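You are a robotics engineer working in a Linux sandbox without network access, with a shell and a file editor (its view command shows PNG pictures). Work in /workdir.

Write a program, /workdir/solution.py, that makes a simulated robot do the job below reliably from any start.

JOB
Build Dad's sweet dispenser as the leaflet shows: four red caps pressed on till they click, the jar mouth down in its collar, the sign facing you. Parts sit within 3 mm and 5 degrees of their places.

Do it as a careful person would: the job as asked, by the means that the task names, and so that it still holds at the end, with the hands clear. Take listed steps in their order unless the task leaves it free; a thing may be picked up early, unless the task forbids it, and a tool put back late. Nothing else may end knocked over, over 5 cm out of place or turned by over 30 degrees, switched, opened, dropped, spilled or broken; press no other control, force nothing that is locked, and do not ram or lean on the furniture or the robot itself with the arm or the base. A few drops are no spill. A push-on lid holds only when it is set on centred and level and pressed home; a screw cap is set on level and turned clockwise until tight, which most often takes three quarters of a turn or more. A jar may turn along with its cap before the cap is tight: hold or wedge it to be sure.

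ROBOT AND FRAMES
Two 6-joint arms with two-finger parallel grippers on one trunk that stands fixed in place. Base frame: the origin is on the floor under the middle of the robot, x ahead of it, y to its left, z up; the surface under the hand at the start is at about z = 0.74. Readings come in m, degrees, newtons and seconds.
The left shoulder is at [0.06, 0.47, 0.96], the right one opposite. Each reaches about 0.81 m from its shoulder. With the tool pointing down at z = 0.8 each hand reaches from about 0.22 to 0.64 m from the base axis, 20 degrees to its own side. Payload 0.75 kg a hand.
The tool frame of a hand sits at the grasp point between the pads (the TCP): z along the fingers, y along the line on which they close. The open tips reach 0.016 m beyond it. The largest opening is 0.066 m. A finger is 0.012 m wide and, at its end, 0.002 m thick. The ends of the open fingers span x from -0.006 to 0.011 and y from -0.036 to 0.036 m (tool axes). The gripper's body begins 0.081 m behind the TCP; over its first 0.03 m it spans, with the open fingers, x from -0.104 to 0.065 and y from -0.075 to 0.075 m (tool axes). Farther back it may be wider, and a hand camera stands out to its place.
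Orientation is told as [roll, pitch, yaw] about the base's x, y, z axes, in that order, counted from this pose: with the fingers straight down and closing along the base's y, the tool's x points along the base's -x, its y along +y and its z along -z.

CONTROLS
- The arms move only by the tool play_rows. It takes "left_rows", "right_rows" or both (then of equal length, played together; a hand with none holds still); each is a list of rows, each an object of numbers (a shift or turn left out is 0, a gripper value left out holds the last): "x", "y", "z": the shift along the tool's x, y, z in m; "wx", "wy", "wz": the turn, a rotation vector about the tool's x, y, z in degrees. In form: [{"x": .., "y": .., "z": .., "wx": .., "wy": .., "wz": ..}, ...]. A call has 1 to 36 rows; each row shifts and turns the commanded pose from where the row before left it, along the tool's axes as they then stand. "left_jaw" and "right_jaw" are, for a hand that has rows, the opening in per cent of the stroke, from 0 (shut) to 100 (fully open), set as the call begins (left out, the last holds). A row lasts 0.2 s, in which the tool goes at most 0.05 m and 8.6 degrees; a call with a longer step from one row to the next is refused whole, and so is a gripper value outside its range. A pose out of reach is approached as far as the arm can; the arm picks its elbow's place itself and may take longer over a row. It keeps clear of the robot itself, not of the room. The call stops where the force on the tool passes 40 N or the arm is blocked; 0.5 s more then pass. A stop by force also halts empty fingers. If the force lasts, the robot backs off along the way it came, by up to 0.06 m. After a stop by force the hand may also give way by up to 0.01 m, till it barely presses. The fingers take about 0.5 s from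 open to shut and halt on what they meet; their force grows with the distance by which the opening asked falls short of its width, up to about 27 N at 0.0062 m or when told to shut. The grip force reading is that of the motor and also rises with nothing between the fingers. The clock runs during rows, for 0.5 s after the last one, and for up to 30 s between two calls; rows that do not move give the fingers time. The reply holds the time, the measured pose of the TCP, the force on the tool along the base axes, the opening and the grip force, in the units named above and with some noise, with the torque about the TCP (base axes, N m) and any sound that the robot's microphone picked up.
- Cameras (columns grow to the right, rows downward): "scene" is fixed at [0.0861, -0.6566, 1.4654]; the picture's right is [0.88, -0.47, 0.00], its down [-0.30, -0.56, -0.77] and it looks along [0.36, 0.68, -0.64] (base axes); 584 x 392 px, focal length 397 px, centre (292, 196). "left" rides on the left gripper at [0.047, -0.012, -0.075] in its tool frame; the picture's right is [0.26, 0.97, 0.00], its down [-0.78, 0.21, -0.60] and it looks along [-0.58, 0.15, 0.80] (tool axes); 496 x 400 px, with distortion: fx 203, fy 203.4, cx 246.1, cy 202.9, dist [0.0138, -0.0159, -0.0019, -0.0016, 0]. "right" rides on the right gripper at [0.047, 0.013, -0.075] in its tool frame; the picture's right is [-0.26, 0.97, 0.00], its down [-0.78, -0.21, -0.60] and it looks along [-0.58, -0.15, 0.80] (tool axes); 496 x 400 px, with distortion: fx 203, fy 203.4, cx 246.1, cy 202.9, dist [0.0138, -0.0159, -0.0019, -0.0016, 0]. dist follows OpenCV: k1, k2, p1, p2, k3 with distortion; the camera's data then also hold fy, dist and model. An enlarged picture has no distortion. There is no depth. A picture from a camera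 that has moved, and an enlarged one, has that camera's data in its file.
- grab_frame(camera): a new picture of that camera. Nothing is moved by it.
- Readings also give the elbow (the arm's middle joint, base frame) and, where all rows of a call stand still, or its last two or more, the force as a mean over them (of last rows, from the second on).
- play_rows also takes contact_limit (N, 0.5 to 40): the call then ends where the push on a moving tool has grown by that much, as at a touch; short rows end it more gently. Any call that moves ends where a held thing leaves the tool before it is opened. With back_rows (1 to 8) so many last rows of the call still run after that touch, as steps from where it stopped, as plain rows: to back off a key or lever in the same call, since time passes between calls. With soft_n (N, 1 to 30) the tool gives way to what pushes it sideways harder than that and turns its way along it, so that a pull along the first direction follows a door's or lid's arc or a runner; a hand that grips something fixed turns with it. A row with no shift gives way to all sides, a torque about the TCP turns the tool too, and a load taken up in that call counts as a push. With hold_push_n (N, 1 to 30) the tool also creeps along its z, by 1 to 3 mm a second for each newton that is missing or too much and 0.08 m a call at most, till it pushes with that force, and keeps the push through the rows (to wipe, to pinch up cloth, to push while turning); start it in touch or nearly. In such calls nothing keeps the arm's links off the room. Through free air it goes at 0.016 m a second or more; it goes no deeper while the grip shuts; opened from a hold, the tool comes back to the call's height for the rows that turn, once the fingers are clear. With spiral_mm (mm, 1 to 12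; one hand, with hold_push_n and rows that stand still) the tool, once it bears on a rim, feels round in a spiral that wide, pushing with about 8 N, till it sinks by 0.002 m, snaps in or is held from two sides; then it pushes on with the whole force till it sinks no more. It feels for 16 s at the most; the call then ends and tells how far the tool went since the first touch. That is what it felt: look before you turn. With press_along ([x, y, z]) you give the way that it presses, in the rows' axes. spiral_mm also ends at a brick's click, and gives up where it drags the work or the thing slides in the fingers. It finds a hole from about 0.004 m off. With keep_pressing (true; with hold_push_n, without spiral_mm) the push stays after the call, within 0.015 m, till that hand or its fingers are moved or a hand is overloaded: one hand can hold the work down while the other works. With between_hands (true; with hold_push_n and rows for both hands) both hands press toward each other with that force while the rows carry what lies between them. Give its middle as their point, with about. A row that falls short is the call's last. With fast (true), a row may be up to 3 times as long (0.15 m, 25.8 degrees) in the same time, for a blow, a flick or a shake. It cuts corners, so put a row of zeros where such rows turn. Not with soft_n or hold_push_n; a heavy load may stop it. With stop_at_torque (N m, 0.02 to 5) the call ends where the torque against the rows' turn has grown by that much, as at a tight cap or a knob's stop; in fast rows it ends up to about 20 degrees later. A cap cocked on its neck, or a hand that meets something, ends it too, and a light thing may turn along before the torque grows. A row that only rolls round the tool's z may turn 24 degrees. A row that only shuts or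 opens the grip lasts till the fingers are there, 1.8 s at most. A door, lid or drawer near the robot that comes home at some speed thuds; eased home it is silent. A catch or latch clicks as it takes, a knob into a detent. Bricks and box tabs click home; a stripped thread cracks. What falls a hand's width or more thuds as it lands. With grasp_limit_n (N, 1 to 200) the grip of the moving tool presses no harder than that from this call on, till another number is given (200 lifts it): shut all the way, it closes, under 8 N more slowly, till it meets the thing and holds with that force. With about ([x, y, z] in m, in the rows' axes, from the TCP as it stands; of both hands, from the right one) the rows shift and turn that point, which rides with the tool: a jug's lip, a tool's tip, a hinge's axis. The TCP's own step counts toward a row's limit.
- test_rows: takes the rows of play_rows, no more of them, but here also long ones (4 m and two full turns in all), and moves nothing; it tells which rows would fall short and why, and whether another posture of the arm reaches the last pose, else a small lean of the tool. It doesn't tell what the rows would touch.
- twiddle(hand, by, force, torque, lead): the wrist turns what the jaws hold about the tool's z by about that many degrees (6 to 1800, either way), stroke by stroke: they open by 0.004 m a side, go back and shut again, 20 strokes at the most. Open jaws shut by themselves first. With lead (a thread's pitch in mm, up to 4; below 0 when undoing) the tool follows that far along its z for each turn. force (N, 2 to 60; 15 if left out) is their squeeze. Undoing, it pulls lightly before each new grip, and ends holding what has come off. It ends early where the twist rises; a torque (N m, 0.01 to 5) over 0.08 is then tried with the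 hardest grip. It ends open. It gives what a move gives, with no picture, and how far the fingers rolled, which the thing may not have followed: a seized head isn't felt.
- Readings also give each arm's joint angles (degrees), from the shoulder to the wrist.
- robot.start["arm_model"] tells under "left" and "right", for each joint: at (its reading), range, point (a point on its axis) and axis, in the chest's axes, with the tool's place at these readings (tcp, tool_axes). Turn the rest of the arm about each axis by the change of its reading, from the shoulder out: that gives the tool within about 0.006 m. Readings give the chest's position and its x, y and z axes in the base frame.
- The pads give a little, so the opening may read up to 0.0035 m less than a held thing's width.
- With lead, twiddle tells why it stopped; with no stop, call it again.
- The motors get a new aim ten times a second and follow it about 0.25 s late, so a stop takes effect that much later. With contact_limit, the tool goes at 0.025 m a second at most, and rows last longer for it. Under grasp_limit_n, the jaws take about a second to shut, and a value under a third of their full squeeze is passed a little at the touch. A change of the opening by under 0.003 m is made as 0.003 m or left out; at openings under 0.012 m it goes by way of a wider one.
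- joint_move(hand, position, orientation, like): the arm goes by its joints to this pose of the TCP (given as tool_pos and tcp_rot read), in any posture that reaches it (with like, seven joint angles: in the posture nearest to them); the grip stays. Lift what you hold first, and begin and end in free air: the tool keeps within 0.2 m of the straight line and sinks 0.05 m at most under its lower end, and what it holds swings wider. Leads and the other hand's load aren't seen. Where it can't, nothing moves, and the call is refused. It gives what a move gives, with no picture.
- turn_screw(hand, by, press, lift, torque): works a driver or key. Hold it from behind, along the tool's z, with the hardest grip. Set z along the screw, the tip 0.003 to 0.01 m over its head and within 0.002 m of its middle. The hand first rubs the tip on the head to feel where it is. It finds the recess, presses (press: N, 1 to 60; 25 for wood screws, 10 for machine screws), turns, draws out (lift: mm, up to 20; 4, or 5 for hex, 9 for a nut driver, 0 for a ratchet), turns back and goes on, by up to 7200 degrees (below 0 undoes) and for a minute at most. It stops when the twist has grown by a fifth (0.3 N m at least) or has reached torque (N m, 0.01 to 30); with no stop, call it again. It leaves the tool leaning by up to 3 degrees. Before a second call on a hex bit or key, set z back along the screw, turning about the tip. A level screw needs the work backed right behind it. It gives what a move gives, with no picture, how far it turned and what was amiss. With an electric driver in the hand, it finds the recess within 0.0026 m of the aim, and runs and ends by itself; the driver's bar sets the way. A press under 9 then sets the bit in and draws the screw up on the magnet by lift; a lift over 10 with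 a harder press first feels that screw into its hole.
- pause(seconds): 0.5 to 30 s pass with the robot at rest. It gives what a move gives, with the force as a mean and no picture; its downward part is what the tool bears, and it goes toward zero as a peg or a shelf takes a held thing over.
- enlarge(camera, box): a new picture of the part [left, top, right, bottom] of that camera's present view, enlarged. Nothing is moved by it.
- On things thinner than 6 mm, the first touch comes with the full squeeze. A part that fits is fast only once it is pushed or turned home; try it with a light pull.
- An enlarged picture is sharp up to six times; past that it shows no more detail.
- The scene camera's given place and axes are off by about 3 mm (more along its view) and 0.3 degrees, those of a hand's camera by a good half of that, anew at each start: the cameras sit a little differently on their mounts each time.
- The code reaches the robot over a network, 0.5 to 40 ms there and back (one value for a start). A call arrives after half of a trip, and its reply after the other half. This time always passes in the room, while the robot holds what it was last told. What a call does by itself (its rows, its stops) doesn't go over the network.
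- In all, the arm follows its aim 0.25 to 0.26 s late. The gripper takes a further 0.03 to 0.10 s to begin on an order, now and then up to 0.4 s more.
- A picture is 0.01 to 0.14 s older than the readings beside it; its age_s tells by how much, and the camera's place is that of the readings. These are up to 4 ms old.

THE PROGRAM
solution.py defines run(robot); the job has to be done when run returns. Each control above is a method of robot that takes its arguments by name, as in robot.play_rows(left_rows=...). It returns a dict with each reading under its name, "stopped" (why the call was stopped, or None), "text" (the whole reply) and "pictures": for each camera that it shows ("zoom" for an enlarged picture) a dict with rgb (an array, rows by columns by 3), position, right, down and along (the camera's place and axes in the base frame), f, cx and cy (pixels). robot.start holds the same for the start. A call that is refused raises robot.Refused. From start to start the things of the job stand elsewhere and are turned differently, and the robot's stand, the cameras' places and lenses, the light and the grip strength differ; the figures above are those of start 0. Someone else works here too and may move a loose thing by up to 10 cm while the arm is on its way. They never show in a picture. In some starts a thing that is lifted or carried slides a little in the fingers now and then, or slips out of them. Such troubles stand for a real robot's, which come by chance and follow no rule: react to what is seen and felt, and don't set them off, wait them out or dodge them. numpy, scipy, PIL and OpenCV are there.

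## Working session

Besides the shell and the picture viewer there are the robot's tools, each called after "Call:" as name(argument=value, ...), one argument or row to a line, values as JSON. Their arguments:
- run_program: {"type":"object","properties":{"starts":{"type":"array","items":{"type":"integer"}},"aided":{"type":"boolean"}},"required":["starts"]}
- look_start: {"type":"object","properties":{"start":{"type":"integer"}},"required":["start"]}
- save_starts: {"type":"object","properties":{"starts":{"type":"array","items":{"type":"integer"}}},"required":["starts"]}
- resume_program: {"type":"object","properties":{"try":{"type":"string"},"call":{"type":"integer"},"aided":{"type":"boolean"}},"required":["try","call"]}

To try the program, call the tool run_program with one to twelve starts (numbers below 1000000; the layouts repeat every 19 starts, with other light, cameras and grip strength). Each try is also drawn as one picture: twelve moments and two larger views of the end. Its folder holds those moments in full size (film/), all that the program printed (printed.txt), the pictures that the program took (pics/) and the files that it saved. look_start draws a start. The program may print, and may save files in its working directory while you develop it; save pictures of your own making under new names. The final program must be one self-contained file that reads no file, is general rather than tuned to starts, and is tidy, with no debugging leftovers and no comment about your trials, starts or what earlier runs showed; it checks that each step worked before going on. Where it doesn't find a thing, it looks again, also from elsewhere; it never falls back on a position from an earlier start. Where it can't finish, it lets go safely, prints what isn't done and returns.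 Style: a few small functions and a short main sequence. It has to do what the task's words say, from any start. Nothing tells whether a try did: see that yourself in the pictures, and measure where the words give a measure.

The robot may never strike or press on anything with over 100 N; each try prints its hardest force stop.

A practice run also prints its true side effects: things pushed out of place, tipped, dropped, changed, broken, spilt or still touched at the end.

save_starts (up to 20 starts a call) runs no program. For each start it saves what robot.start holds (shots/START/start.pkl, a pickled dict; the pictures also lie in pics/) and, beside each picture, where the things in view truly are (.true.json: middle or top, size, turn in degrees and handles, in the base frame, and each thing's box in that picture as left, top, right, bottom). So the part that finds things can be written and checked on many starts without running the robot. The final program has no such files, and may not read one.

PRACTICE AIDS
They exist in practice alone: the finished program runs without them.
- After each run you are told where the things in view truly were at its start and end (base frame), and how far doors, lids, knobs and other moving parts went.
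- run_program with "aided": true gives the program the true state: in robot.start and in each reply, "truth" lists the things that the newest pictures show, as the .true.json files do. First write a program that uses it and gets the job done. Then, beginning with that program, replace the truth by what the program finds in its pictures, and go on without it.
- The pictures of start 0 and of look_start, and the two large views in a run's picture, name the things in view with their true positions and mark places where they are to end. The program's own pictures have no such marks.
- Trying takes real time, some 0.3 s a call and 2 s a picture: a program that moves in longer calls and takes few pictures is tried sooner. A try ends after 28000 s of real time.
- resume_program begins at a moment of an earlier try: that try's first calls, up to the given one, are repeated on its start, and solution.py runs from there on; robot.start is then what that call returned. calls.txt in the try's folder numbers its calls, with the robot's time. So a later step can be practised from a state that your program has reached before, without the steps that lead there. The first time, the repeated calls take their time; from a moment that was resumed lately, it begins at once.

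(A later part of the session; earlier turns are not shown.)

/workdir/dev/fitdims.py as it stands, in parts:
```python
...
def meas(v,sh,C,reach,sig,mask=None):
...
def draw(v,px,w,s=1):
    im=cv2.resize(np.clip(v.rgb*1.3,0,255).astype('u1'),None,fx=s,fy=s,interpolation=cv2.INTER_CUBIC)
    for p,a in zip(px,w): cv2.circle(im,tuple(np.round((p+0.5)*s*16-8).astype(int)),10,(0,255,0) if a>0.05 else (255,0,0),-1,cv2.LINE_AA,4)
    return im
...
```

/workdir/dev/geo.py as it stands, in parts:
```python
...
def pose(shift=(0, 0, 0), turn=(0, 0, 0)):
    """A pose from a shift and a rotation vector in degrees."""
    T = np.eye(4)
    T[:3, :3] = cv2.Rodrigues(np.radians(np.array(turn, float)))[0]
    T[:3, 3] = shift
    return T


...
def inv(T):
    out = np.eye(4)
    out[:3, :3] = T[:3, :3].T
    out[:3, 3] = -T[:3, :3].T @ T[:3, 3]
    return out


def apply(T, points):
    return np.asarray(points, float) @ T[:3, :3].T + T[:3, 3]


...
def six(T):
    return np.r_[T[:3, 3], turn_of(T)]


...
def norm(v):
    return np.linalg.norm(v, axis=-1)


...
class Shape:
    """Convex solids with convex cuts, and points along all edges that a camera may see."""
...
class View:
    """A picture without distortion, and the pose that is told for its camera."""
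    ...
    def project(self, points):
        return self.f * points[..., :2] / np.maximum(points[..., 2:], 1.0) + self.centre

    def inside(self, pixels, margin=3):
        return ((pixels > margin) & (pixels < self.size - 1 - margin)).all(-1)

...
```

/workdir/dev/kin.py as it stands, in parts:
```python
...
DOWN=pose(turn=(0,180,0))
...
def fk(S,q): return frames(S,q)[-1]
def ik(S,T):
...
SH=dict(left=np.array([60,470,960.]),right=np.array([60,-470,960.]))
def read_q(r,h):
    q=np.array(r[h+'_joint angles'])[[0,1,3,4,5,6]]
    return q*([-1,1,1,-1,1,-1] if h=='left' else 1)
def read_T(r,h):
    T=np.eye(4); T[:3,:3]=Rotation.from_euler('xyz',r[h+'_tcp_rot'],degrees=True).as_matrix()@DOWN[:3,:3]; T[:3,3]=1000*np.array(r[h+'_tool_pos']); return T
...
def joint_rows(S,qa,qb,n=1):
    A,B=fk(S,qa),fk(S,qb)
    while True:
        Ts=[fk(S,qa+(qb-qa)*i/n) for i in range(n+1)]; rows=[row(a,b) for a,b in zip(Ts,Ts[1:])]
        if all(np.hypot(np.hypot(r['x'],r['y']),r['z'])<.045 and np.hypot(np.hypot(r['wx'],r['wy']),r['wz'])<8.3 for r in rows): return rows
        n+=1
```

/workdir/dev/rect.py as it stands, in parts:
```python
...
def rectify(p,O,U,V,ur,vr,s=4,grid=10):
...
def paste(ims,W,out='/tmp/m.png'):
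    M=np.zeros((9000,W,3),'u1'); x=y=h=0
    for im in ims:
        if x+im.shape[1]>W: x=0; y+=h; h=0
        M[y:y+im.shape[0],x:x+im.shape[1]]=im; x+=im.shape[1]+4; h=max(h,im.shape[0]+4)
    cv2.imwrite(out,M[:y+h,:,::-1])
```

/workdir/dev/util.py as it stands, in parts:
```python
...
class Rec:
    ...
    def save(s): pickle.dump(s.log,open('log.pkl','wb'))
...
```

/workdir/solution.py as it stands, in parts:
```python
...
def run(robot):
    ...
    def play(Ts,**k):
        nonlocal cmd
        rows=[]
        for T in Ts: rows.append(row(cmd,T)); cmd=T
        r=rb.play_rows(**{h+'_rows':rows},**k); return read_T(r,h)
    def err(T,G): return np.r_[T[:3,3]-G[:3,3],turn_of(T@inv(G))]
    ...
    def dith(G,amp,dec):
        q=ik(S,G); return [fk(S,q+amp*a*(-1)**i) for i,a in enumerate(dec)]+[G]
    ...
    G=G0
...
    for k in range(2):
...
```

Call:
run_program(
  starts=[7],
)

```text
start 7: the program ran to its end; ended at 296 s after 169 calls; force stops 0; side effects: none; picture: runs/010_start7/film.png
truly, at the start (base frame, m): oak dispenser base middle [0.426, -0.079, 0.759], turned -95.0 degrees; sweet chute middle [0.452, 0.13, 0.765], turned -89.0 degrees; grooved side board middle [0.45, 0.245, 0.816], turned -89.0 degrees; grooved side board middle [0.448, 0.315, 0.816], turned -89.0 degrees; dosing drum middle [0.306, 0.16, 0.773], turned -89.0 degrees; dispenser panel middle [0.48, -0.37, 0.78], turned -90.0 degrees; acrylic pane middle [0.48, -0.462, 0.78], turned -90.0 degrees; collared top plate middle [0.3, -0.29, 0.759], turned -90.0 degrees; upturned glass jar middle [0.286, -0.485, 0.793], turned 28.0 degrees; sweet dish middle [0.327, 0.321, 0.755], turned -107.0 degrees; chalkboard sign middle [0.48, -0.278, 0.773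], turned -90.0 degrees; dowel cap middle [0.41, -0.262, 0.754], turned -90.0 degrees; dowel cap middle [0.336, -0.367, 0.754], turned 124.0 degrees; dowel cap middle [0.41, -0.322, 0.754], turned -90.0 degrees; dowel cap middle [0.337, -0.427, 0.754], turned -82.0 degrees; fittings tray middle [0.375, -0.37, 0.751], turned -90.0 degrees
truly, at the end (base frame, m): oak dispenser base middle [0.426, -0.079, 0.759], turned -95.0 degrees; sweet chute middle [0.452, 0.13, 0.765], turned -89.0 degrees; grooved side board middle [0.45, 0.245, 0.816], turned -89.0 degrees; grooved side board middle [0.448, 0.315, 0.816], turned -89.0 degrees; dosing drum middle [0.306, 0.16, 0.773], turned -89.0 degrees; dispenser panel middle [0.48, -0.37, 0.78], turned -90.0 degrees; acrylic pane middle [0.48, -0.462, 0.78], turned -90.0 degrees; collared top plate middle [0.3, -0.29, 0.759], turned -90.0 degrees; upturned glass jar middle [0.286, -0.485, 0.793], turned 28.0 degrees; sweet dish middle [0.327, 0.321, 0.755], turned -107.0 degrees; chalkboard sign middle [0.48, -0.278, 0.773], turned -90.0 degrees; dowel cap middle [0.41, -0.262, 0.754], turned -90.0 degrees; dowel cap middle [0.336, -0.367, 0.754], turned 124.0 degrees; dowel cap middle [0.41, -0.322, 0.754], turned -90.0 degrees; dowel cap middle [0.337, -0.427, 0.754], turned -82.0 degrees; sweet dispenser leaflet middle [0.668, -0.056, 0.873], turned -86.0 degrees
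dither           [ 0.17 -1.45 -6.08] [0.77 0.82 1.55] q [-0.    0.83 -0.25 -0.3   0.37  0.15] [0.07 0.17 0.21 0.06 0.19 0.12] down3 [ 0.69  0.85 -0.05] [0.44 0.42 0.28]
dither long      [ 0.41 -1.16 -6.1 ] [0.58 0.84 0.68] q [ 0.01  0.91 -0.37 -0.35  0.42  0.09] [0.08 0.07 0.12 0.06 0.12 0.09] down3 [ 0.82  1.   -0.09] [0.29 0.21 0.37]
dither small     [ 0.9  -0.65 -4.47] [1.04 0.8  2.03] q [ 0.01  0.87 -0.63 -0.34  0.59  0.11] [0.1  0.26 0.21 0.07 0.19 0.09] down3 [ 0.6   0.73 -0.06] [0.39 0.49 0.47]
dither slow      [ 1.1  -0.93 -4.41] [0.63 0.87 0.91] q [-0.09  0.92 -0.73 -0.2   0.74  0.11] [0.07 0.13 0.17 0.09 0.17 0.11] down3 [ 0.81  0.86 -0.07] [0.42 0.31 0.15]
roll wiggle      [ 1.45 -0.35 -5.31] [1.57 1.17 3.45] q [-0.04  1.03 -0.74 -0.3   0.52 -0.25] [0.18 0.42 0.26 0.08 0.12 0.14] down3 [ 0.63  0.76 -0.28] [0.47 0.47 0.75]
ramp same side   [ 3.32 -2.92 -0.02] [0.43 0.46 0.66] q [-0.38  0.2  -0.34 -0.31  0.45 -0.33] [0.07 0.09 0.16 0.09 0.15 0.19] down3 [ 0.44  0.81 -1.14] [0.36 0.42 0.63]
down20           [4.42 1.6  2.8 ] [1.17 0.95 1.92] q [-0.19  0.74 -1.84 -0.21  1.15 -0.21] [0.16 0.21 0.18 0.02 0.1  0.16] down3 [-0.13 -0.04 -2.05] [0.38 0.41 1.13]
```

```bash
cd /workdir
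python3 - <<'E'
s=open('solution.py').read()
a=s.index("    strat={"); 
s=s[:a]+'''    G=G0
    def ref(tag):
        T=play(dith(G,A,np.linspace(1.5,.2,12))+[G@pose(turn=(0,0,1.5)),G,G]); print(f'{tag:12s}',err(T,G)[:3],ik(S,T)-ik(S,G))
    def show(tag,T): print(f'   {tag:9s}',err(T,G)[:3],ik(S,T)-ik(S,G))
    for i in range(3): ref('start')
    for k in range(2):
        for i in range(4): T=play([up(G,z) for z in (20,20,16,12,8,4,0)])
        show('down20',T); ref('ref')
    for i in range(4): T=play([up(G,z) for z in (-20,-20,-16,-12,-8,-4,0)])
    show('up20',T); ref('ref')
    for i in range(4): play([up(G,20)]); T=play([up(G,z) for z in np.linspace(19,0,20)])
    show('slowdown',T); ref('ref')
    for i in range(4): play([up(G,40)]); T=play([G])
    show('fastdown',T); ref('ref')
    for i in range(4): play([pose((30,0,0),)@G@pose(turn=(0,8,0))]); T=play([G])
    show('turn',T); ref('ref')
    for i in range(10): T=play([G])
    show('still',T); ref('ref')
    for i in range(8): ref('again')
'''
open('solution.py','w').write(s)
E
```

```text
(no output)
```

Call:
run_program(
  starts=[7],
)

```text
start 7: the program ran to its end; ended at 133 s after 65 calls; force stops 0; side effects: none; picture: runs/011_start7/film.png
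truly, at the start (base frame, m): oak dispenser base middle [0.426, -0.079, 0.759], turned -95.0 degrees; sweet chute middle [0.452, 0.13, 0.765], turned -89.0 degrees; grooved side board middle [0.45, 0.245, 0.816], turned -89.0 degrees; grooved side board middle [0.448, 0.315, 0.816], turned -89.0 degrees; dosing drum middle [0.306, 0.16, 0.773], turned -89.0 degrees; dispenser panel middle [0.48, -0.37, 0.78], turned -90.0 degrees; acrylic pane middle [0.48, -0.462, 0.78], turned -90.0 degrees; collared top plate middle [0.3, -0.29, 0.759], turned -90.0 degrees; upturned glass jar middle [0.286, -0.485, 0.793], turned 28.0 degrees; sweet dish middle [0.327, 0.321, 0.755], turned -107.0 degrees; chalkboard sign middle [0.48, -0.278, 0.773], turned -90.0 degrees; dowel cap middle [0.41, -0.262, 0.754], turned -90.0 degrees; dowel cap middle [0.336, -0.367, 0.754], turned 124.0 degrees; dowel cap middle [0.41, -0.322, 0.754], turned -90.0 degrees; dowel cap middle [0.337, -0.427, 0.754], turned -82.0 degrees; fittings tray middle [0.375, -0.37, 0.751], turned -90.0 degrees
truly, at the end (base frame, m): oak dispenser base middle [0.426, -0.079, 0.759], turned -95.0 degrees; sweet chute middle [0.452, 0.13, 0.765], turned -89.0 degrees; grooved side board middle [0.45, 0.245, 0.816], turned -89.0 degrees; grooved side board middle [0.448, 0.315, 0.816], turned -89.0 degrees; dosing drum middle [0.306, 0.16, 0.773], turned -89.0 degrees; dispenser panel middle [0.48, -0.37, 0.78], turned -90.0 degrees; acrylic pane middle [0.48, -0.462, 0.78], turned -90.0 degrees; collared top plate middle [0.3, -0.29, 0.759], turned -90.0 degrees; upturned glass jar middle [0.286, -0.485, 0.793], turned 28.0 degrees; sweet dish middle [0.327, 0.321, 0.755], turned -107.0 degrees;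 chalkboard sign middle [0.48, -0.278, 0.773], turned -90.0 degrees; dowel cap middle [0.41, -0.262, 0.754], turned -90.0 degrees; dowel cap middle [0.336, -0.367, 0.754], turned 124.0 degrees; dowel cap middle [0.41, -0.322, 0.754], turned -90.0 degrees; dowel cap middle [0.337, -0.427, 0.754], turned -82.0 degrees; sweet dispenser leaflet middle [0.668, -0.056, 0.873], turned -86.0 degrees
start        [ 0.2 -0.2 -1.8] [ 0.12  0.43 -0.4  -0.39  0.43  0.42]
start        [ 0.9 -0.3 -2.8] [-0.01  0.56 -0.41 -0.25  0.31  0.16]
start        [ 0.1 -1.8 -5.3] [-0.06  0.66 -0.1  -0.2   0.31  0.39]
   down20    [2.4 1.1 2. ] [-0.04  0.35 -1.01 -0.23  0.61  0.31]
ref          [ 0.8 -1.4 -5. ] [-0.09  0.8  -0.4  -0.2   0.48  0.16]
   down20    [2.7 1.2 2.4] [-0.06  0.28 -0.96 -0.24  0.49  0.1 ]
ref          [ 0.1 -2.3 -5. ] [-0.06  0.78 -0.36 -0.31  0.75  0.52]
   up20      [ -0.5  -3.1 -13.3] [-0.08  1.47  0.07 -0.26  0.18  0.08]
ref          [ 1.4 -0.7 -6.7] [-0.07  1.15 -0.67 -0.27  0.48  0.2 ]
   slowdown  [3.5 1.7 2.3] [-0.12  0.52 -1.36 -0.16  0.72  0.02]
ref          [ 1.2  0.  -5.5] [ 0.    1.06 -0.76 -0.28  0.51  0.17]
   fastdown  [4.  3.6 6.1] [-0.02  0.49 -2.06 -0.19  1.16  0.02]
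ref          [ 2.4  0.2 -5.8] [-0.09  1.37 -1.25 -0.26  0.83  0.37]
   turn      [ 2.   2.2 -8.7] [-0.    1.95 -1.69 -0.04  0.88 -0.5 ]
ref          [ 2.4 -0.8 -5.8] [-0.21  1.1  -0.77 -0.14  0.47  0.02]
   still     [ 2.3 -0.9 -5.4] [-0.24  0.99 -0.66 -0.07  0.39 -0.02]
ref          [ 2.6 -0.4 -4. ] [-0.17  0.94 -0.84 -0.23  0.5   0.09]
again        [ 3.4  1.3 -2.9] [-0.05  1.06 -1.28 -0.41  0.54  0.25]
again        [ 2.1  0.1 -5.6] [-0.12  1.19 -0.97 -0.14  0.58 -0.09]
again        [ 2.2 -0.3 -4.2] [-0.11  1.17 -1.22 -0.26  0.99  0.35]
again        [ 2.6  1.4 -4.2] [-0.01  1.3  -1.44 -0.3   0.81  0.36]
again        [ 4.   1.4 -4.2] [-0.16  1.43 -1.67 -0.23  0.83  0.2 ]
again        [ 4.6  1.3 -3.4] [-0.2   1.51 -1.96 -0.29  1.13  0.38]
again        [ 4.5  1.3 -4.8] [-0.21  1.51 -1.7  -0.23  0.78  0.15]
again        [ 3.9  1.8 -3.3] [-0.12  1.43 -1.85 -0.23  1.01  0.03]
```

```bash
cd /workdir
python3 - <<'E'
import sys,pickle; sys.path.insert(0,'dev')
from kin import *; from rect import *
L=pickle.load(open('runs/007_start7/log.pkl','rb')); S=SH['right']; ims=[]
off=np.array([1.25,.13,-.21,-5.7,.37,-1.78]); k=0
for n,kw,r in L:
    if 'left_tool_pos' in r: last=r
    if n=='enlarge' and kw['camera']=='scene':
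        T=pose(S+[-1.68,7.96,.78],(-.48,.29,0))@fk(np.zeros(3),ik(S,read_T(last,'right'))+off)@pose((2,0,-1))
        p=dict(r['pictures']['zoom']); p['rgb']=np.clip(255*(p['rgb']/255.)**.6/1.4,0,255).astype('u1')
        print(k,last['right_finger_gap'],np.round(apply(inv(T),p['position']*1000)))
        if k in(1,3): ims.append(rectify(p,T[:3,3]/1000,T[:3,1],-T[:3,2],(-90,90),(-30,170),s=3))
        if k==4: ims.append(rectify(p,T[:3,3]/1000,T[:3,0],-T[:3,2],(-130,80),(-30,170),s=3))
        k+=1
paste(ims,1760)
E
```

```text
0 0.0661 [ 246. -585.  -27.]
1 0.0661 [585. 246. -30.]
2 0.0198 [584. 248. -31.]
3 0.0 [583. 248. -30.]
4 0.0 [-242.  588.  -28.]
```

View /tmp/m.png

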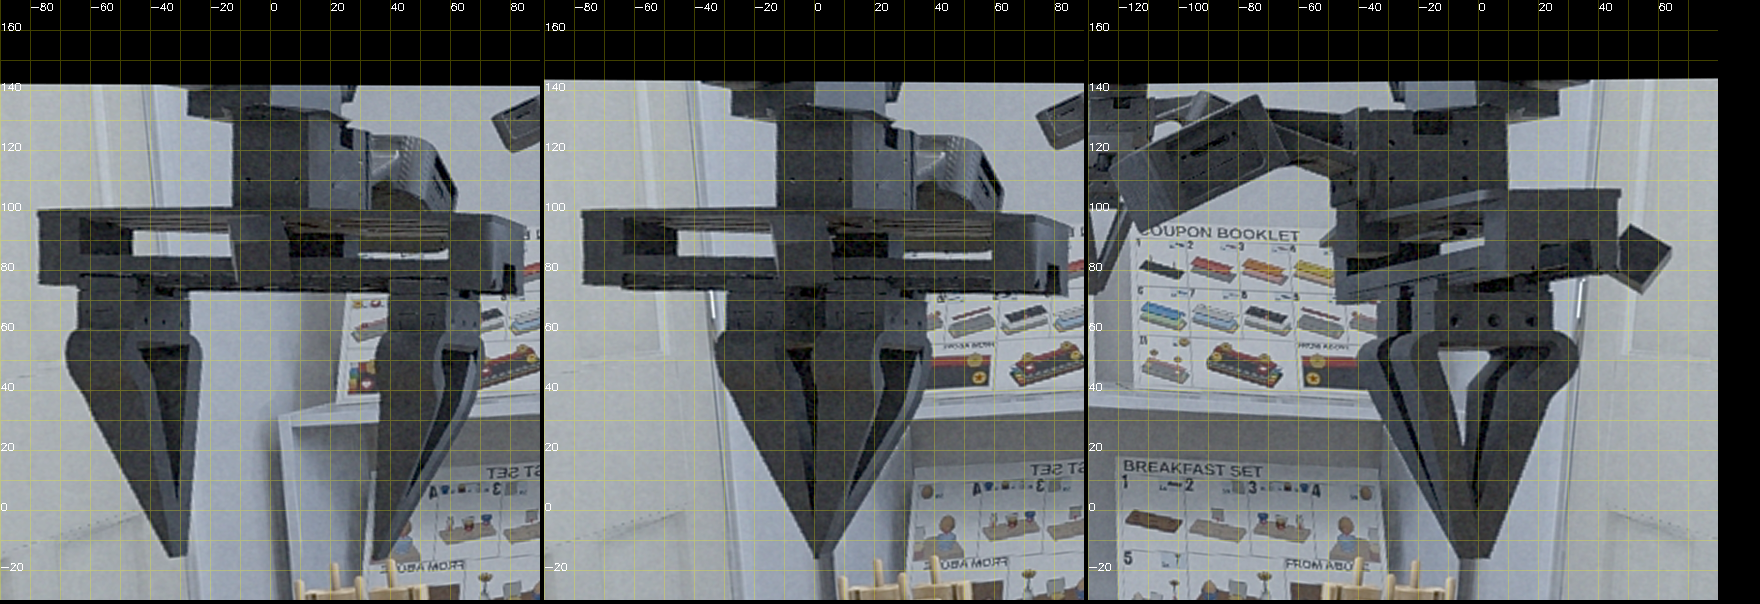

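```bash
cd /workdir
cat > solution.py <<'E'
import sys; sys.path.insert(0,'/workdir/dev')
from util import Rec
from kin import *
def run(robot):
    rb=Rec(robot)
    G={h:pose((330,s*270,900))@pose(turn=(0,20,0))@DOWN for h,s in(('left',1),('right',-1))}
    for h in SH: rb.play_rows(**{h+'_rows':joint_rows(SH[h],read_q(rb.last,h),ik(SH[h],pose((0,0,40))@G[h]))})
    for jaw in(100,65,30,0):
        rb.play_rows(left_rows=[{}]*4,right_rows=[{}]*4,left_jaw=jaw,right_jaw=jaw)
        for h in SH: rb.enlarge(camera=h,box=[126,100,366,293])
    rb.save()
E
```

```text
(no output)
```

Call:
run_program(
  starts=[12,16],
)

```text
start 12: the program ran to its end; ended at 9 s after 14 calls; force stops 0; side effects: none; picture: runs/012_start12/film.png
truly, at the start (base frame, m): oak dispenser base middle [0.514, 0.015, 0.759], turned -94.0 degrees; sweet chute middle [0.495, 0.225, 0.765], turned -90.0 degrees; grooved side board middle [0.495, 0.34, 0.816], turned -90.0 degrees; grooved side board middle [0.495, 0.41, 0.816], turned -90.0 degrees; dosing drum middle [0.349, 0.257, 0.773], turned -90.0 degrees; dispenser panel middle [0.524, -0.275, 0.78], turned -89.0 degrees; acrylic pane middle [0.526, -0.367, 0.78], turned -89.0 degrees; collared top plate middle [0.335, -0.23, 0.759], turned 86.0 degrees; upturned glass jar middle [0.304, -0.333, 0.793], turned -69.0 degrees; sweet dish middle [0.35, 0.405, 0.755], turned -90.0 degrees; chalkboard sign middle [0.523, -0.183, 0.773], turned -89.0 degrees; dowel cap middle [0.452, -0.169, 0.754], turned -89.0 degrees; dowel cap middle [0.44, -0.285, 0.754], turned -62.0 degrees; dowel cap middle [0.453, -0.229, 0.754], turned -89.0 degrees; dowel cap middle [0.387, -0.306, 0.754], turned -75.0 degrees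; fittings tray middle [0.419, -0.277, 0.751], turned -89.0 degrees
truly, at the end (base frame, m): oak dispenser base middle [0.514, 0.015, 0.759], turned -94.0 degrees; sweet chute middle [0.495, 0.225, 0.765], turned -90.0 degrees; grooved side board middle [0.495, 0.34, 0.816], turned -90.0 degrees; grooved side board middle [0.495, 0.41, 0.816], turned -90.0 degrees; dosing drum middle [0.349, 0.257, 0.773], turned -90.0 degrees; dispenser panel middle [0.524, -0.275, 0.78], turned -89.0 degrees; acrylic pane middle [0.526, -0.367, 0.78], turned -89.0 degrees; collared top plate middle [0.335, -0.23, 0.759], turned 86.0 degrees; upturned glass jar middle [0.304, -0.333, 0.793], turned -69.0 degrees; sweet dish middle [0.35, 0.405, 0.755], turned -90.0 degrees; chalkboard sign middle [0.523, -0.183, 0.773], turned -89.0 degrees; dowel cap middle [0.452, -0.169, 0.754], turned -89.0 degrees; dowel cap middle [0.44, -0.285, 0.754], turned -62.0 degrees; dowel cap middle [0.453, -0.229, 0.754], turned -89.0 degrees; dowel cap middle [0.387, -0.306, 0.754], turned -75.0 degrees; fittings tray middle [0.419, -0.277, 0.751], turned -89.0 degrees

start 16: the program ran to its end; ended at 9 s after 14 calls; force stops 0; side effects: none; picture: runs/012_start16/film.png
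truly, at the start (base frame, m): oak dispenser base middle [0.492, 0.011, 0.759], turned -92.0 degrees; sweet chute middle [0.495, 0.225, 0.765], turned -90.0 degrees; grooved side board middle [0.495, 0.34, 0.816], turned -90.0 degrees; grooved side board middle [0.495, 0.41, 0.816], turned -90.0 degrees; dosing drum middle [0.349, 0.257, 0.773], turned -90.0 degrees; dispenser panel middle [0.53, -0.27, 0.78], turned -90.0 degrees; acrylic pane middle [0.53, -0.362, 0.78], turned -90.0 degrees; collared top plate middle [0.35, -0.19, 0.759], turned -90.0 degrees; upturned glass jar middle [0.327, -0.37, 0.793], turned -62.0 degrees; sweet dish middle [0.368, 0.402, 0.755], turned -63.0 degrees; chalkboard sign middle [0.53, -0.178, 0.773], turned -90.0 degrees; dowel cap middle [0.46, -0.162, 0.754], turned -90.0 degrees; dowel cap middle [0.417, -0.271, 0.754], turned -55.0 degrees; dowel cap middle [0.46, -0.222, 0.754], turned -90.0 degrees; dowel cap middle [0.421, -0.362, 0.754], turned -57.0 degrees; woodwork tray middle [0.425, 0.31, 0.759], turned -90.0 degrees
truly, at the end (base frame, m): oak dispenser base middle [0.492, 0.011, 0.759], turned -92.0 degrees; sweet chute middle [0.495, 0.225, 0.765], turned -90.0 degrees; grooved side board middle [0.495, 0.34, 0.816], turned -90.0 degrees; grooved side board middle [0.495, 0.41, 0.816], turned -90.0 degrees; dosing drum middle [0.349, 0.257, 0.773], turned -90.0 degrees; dispenser panel middle [0.53, -0.27, 0.78], turned -90.0 degrees; acrylic pane middle [0.53, -0.362, 0.78], turned -90.0 degrees; collared top plate middle [0.35, -0.19, 0.759], turned -90.0 degrees; upturned glass jar middle [0.327, -0.37, 0.793], turned -62.0 degrees; sweet dish middle [0.368, 0.402, 0.755], turned -63.0 degrees; chalkboard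 sign middle [0.53, -0.178, 0.773], turned -90.0 degrees; dowel cap middle [0.46, -0.162, 0.754], turned -90.0 degrees; dowel cap middle [0.417, -0.271, 0.754], turned -55.0 degrees; dowel cap middle [0.46, -0.222, 0.754], turned -90.0 degrees; dowel cap middle [0.421, -0.362, 0.754], turned -57.0 degrees; fittings tray middle [0.425, -0.27, 0.751], turned -90.0 degrees
```

```bash
cd /workdir; cat > dev/fitfinger.py <<'E'
import sys,pickle,glob; sys.path.insert(0,'/workdir/dev')
from kin import *
import fitdims as F
from rect import paste
from scipy.optimize import least_squares
np.set_printoptions(precision=2,suppress=True,linewidth=200)
def shape(p,gap):
    a,b0,b1,c,d0,d1=p; g=gap/2
    return Shape([np.array([(x,s*(g+y),z) for z,w,ys in[(16,a,(b0,b1)),(-40,c,(d0,d1))] for x in(-w,w) for y in ys],float) for s in(-1,1)],step=1.53)
V=[]
for i,fn in enumerate(sorted(glob.glob('runs/012_*/log.pkl'))):
    for n,k,r in pickle.load(open(fn,'rb')):
        if 'left_tool_pos' in r: last=r
        if n=='enlarge':
            h=k['camera']; v=View(r['pictures']['zoom']); m=inv(read_T(last,h))@v.told
            V.append((2*i+(h=='right'),v,m,last[h+'_finger_gap']*1000)); 
            if len(V)%8 in(1,2): print(h,six(m))
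p=np.array([5,0,1.5,24,3,23.]); ng=max(v[0] for v in V)+1; off=np.zeros((ng,6))
for sig in[10,8,6,4,3,2,2,1.5,1,1]:
    N=6+6*ng; H=np.zeros((N,N)); g=np.zeros(N); ims=[]
    for k,v,m,gap in V:
        sh=shape(p,gap); C=inv(m)@pose(off[k,:3],off[k,3:])
        ids,px,n,r,w,G,J=F.meas(v,sh,C,int(2*sig+2),sig,lambda P:P[:,2]>-35)
        dP=[]
        for e in np.eye(6):
            s2=shape(p+1e-3*e,gap); dP.append((s2.points-sh.points)/1e-3 if s2.points.shape==sh.points.shape else 0*sh.points)
        A=np.zeros((len(ids),N)); A[:,:6]=np.einsum('kij,ij->ik',np.array(dP)[:,ids],G); A[:,6+6*k:12+6*k]=J
        H+=A.T@(A*w[:,None]); g+=A.T@(w*r); ims.append(F.draw(v,px,w))
    pr=np.r_[[1/9]*6,np.tile([.3,.3,.3,10,10,10],ng)]; H+=np.diag(pr); g[6:]-=pr[6:]*off.ravel()
    d=np.linalg.solve(H,g); p+=d[:6]; off+=d[6:].reshape(-1,6)
print(p); print(off); print([v[3] for v in V])
paste([ims[i] for i in(0,4,7)],1510)
E
python3 dev/fitfinger.py
```

```text
left [ 47.19 -11.79 -75.18 -31.02 -24.07  72.42]
right [ 47.5   12.17 -75.17 -25.66 -33.41 100.8 ]
left [ 46.46 -12.36 -75.36 -31.23 -23.89  72.37]
right [ 47.04  13.04 -74.96 -25.74 -33.25 100.8 ]
[ 5.16  0.1   0.14 19.02  3.78 23.58]
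[[ 0.09  2.89  2.56 -1.67 -1.95  0.56]
 [ 1.35 -1.22  2.17  1.02  1.69  0.41]
 [ 3.56 -0.89 -1.41 -0.83  1.95 -0.34]
 [ 3.55  0.77  1.64  0.54  1.88 -0.06]]
[66.0, 66.0, 43.0, 43.0, 20.0, 20.0, 0.0, 0.0, 66.10000000000001, 66.10000000000001, 42.9, 42.9, 20.0, 20.0, 0.0, 0.0]
```

View /tmp/m.png

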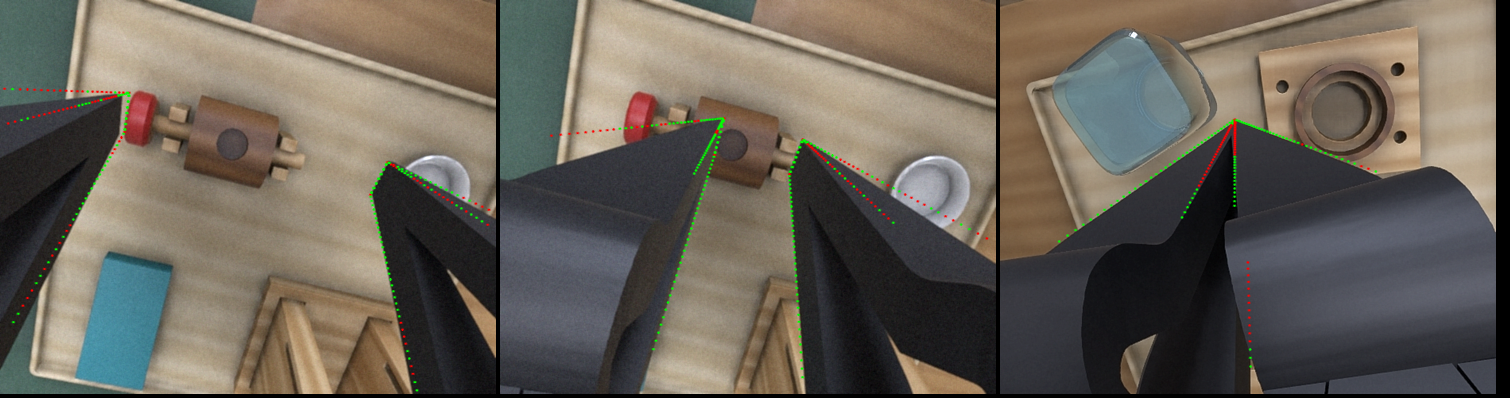

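```bash
cd /workdir; cat > dev/fitfinger.py <<'E'
import sys,pickle,glob; sys.path.insert(0,'/workdir/dev')
from kin import *
from rect import paste
from scipy.optimize import least_squares
np.set_printoptions(precision=2,suppress=True,linewidth=200)
def corners(p,gap,s):
    xa,xb,b0,b1,ca,cb,d0,d1,zt=p; g=gap/2
    return np.array([(x,s*(g+y),z) for z,xs,ys in[(zt,(xa,xb),(b0,b1)),(-40,(ca,cb),(d0,d1))] for x in xs for y in ys],float)
V=[]
for i,fn in enumerate(sorted(glob.glob('runs/012_*/log.pkl'))):
    for n,k,r in pickle.load(open(fn,'rb')):
        if 'left_tool_pos' in r: last=r
        if n=='enlarge':
            h=k['camera']; v=View(r['pictures']['zoom']); m=inv(read_T(last,h))@v.told; gap=last[h+'_finger_gap']*1000
            g=cv2.GaussianBlur(v.rgb.astype('f4'),(0,0),.8); dark=((g.max(2)<72)&(g[...,0]-g[...,2]<14)&(g[...,1]-g[...,0]<8)).astype('u1')
            dark=cv2.morphologyEx(dark,cv2.MORPH_OPEN,np.ones((3,3)))
            cs=[c[:,0] for c in cv2.findContours(dark,cv2.RETR_EXTERNAL,cv2.CHAIN_APPROX_NONE)[0] if len(c)>400]; c=np.vstack(cs).astype(float)
            tips=v.project(apply(inv(m),[(2,s*gap/2,16) for s in(-1,1)])); d=np.min([norm(c-t) for t in tips],0)
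            c=c[(d<(85 if gap<30 else 110))&v.inside(c)][::2]
            V.append((2*i+(h=='right'),v,m,gap,c))
def sd(poly,c):
    h=ConvexHull(poly); return (c@h.equations[:,:2].T+h.equations[:,2]).max(1)
def res(z):
    out=[]
    for k,v,m,gap,c in V:
        C=inv(m)@pose(z[18+6*k:21+6*k],z[21+6*k:24+6*k])
        out.append(np.min([sd(v.project(apply(C,corners(z[9*j:9*j+9],gap,s))),c) for j,s in enumerate((-1,1))],0)+.5)
    o=z[18:].reshape(-1,6)
    return np.r_[np.concatenate(out),(o/[1.5,1.5,1.5,.15,.15,.15]).ravel()*3,(z[:18]-z0[:18])/5]
z0=np.r_[[-4,7,0,2,-22,25,3,22,16]*2,np.zeros(24)]
s=least_squares(res,z0,loss='soft_l1',f_scale=1); z=s.x; print(z[:9],z[9:18],z[18:].reshape(-1,6),np.percentile(np.abs(s.fun),[50,90]),sep='\n')
ims=[]
for k,v,m,gap,c in V:
    im=np.clip(255*(v.rgb/255.)**.6,0,255).astype('u1'); C=inv(m)@pose(z[18+6*k:21+6*k],z[21+6*k:24+6*k])
    for j,sg in enumerate((-1,1)):
        px=v.project(apply(C,corners(z[9*j:9*j+9],gap,sg))); cv2.polylines(im,[np.round(px[ConvexHull(px).vertices]*16).astype('i4')],True,(0,255,0),1,cv2.LINE_AA,4)
    ims.append(im)
paste([ims[i] for i in(0,4,7)],1510)
E
python3 dev/fitfinger.py
```

```text
[ -1.15   8.53  -0.78   1.28 -26.49  20.43   5.92  22.87  15.02]
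[ -1.96   8.24   0.63   0.63 -19.13  21.27   4.97  21.88  17.63]
[[-2.5   1.93 -1.12 -0.8  -0.01 -0.08]
 [-1.25 -1.61  1.61  1.15  0.17  0.35]
 [ 1.04 -1.31 -3.02 -0.66  0.01 -0.01]
 [ 0.6   0.18  1.9   0.01 -0.06 -0.44]]
[0.79 7.68]
```

View /tmp/m.png

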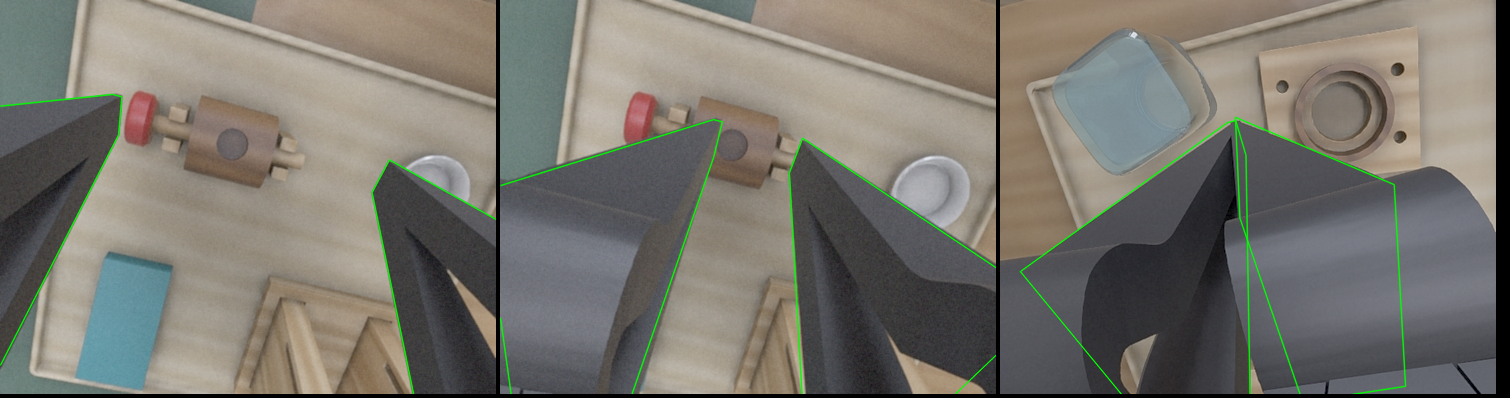

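```bash
cd /workdir; ls -la . dev; wc -l dev/*.py
```

```text
.:
total 40
drwxr-xr-x  7 agent agent 4096 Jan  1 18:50 .
drwxr-xr-x 22 root  root  4096 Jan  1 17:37 ..
drwxr-xr-x  3 agent agent 4096 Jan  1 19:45 dev
-rw-r--r--  1 agent agent  633 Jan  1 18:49 mont.py
drwxr-xr-x  2 agent agent 4096 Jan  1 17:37 pics
drwxr-xr-x 19 agent agent 4096 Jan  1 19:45 runs
drwxr-xr-x 21 agent agent 4096 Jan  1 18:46 shots
-rw-r--r--  1 agent agent  514 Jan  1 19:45 solution.py
drwxr-xr-x  3 agent agent 4096 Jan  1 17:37 start0

dev:
total 60
drwxr-xr-x 3 agent agent 4096 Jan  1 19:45 .
drwxr-xr-x 7 agent agent 4096 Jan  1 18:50 ..
drwxr-xr-x 2 agent agent 4096 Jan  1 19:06 __pycache__
-rw-r--r-- 1 agent agent 1845 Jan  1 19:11 errfit.py
-rw-r--r-- 1 agent agent 4231 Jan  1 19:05 fitdims.py
-rw-r--r-- 1 agent agent 2300 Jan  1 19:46 fitfinger.py
-rw-r--r-- 1 agent agent 8110 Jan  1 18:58 geo.py
-rw-r--r-- 1 agent agent 2081 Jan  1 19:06 kin.py
-rw-r--r-- 1 agent agent 2232 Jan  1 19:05 models0.py
-rw-r--r-- 1 agent agent  908 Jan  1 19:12 plot.py
-rw-r--r-- 1 agent agent 1599 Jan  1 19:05 rect.py
-rw-r--r-- 1 agent agent 2914 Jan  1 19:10 sysid.py
-rw-r--r-- 1 agent agent 1238 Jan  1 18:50 util.py
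   32 dev/errfit.py
   69 dev/fitdims.py
   38 dev/fitfinger.py
  202 dev/geo.py
   42 dev/kin.py
   33 dev/models0.py
   13 dev/plot.py
   27 dev/rect.py
   47 dev/sysid.py
   28 dev/util.py
  531 total
```

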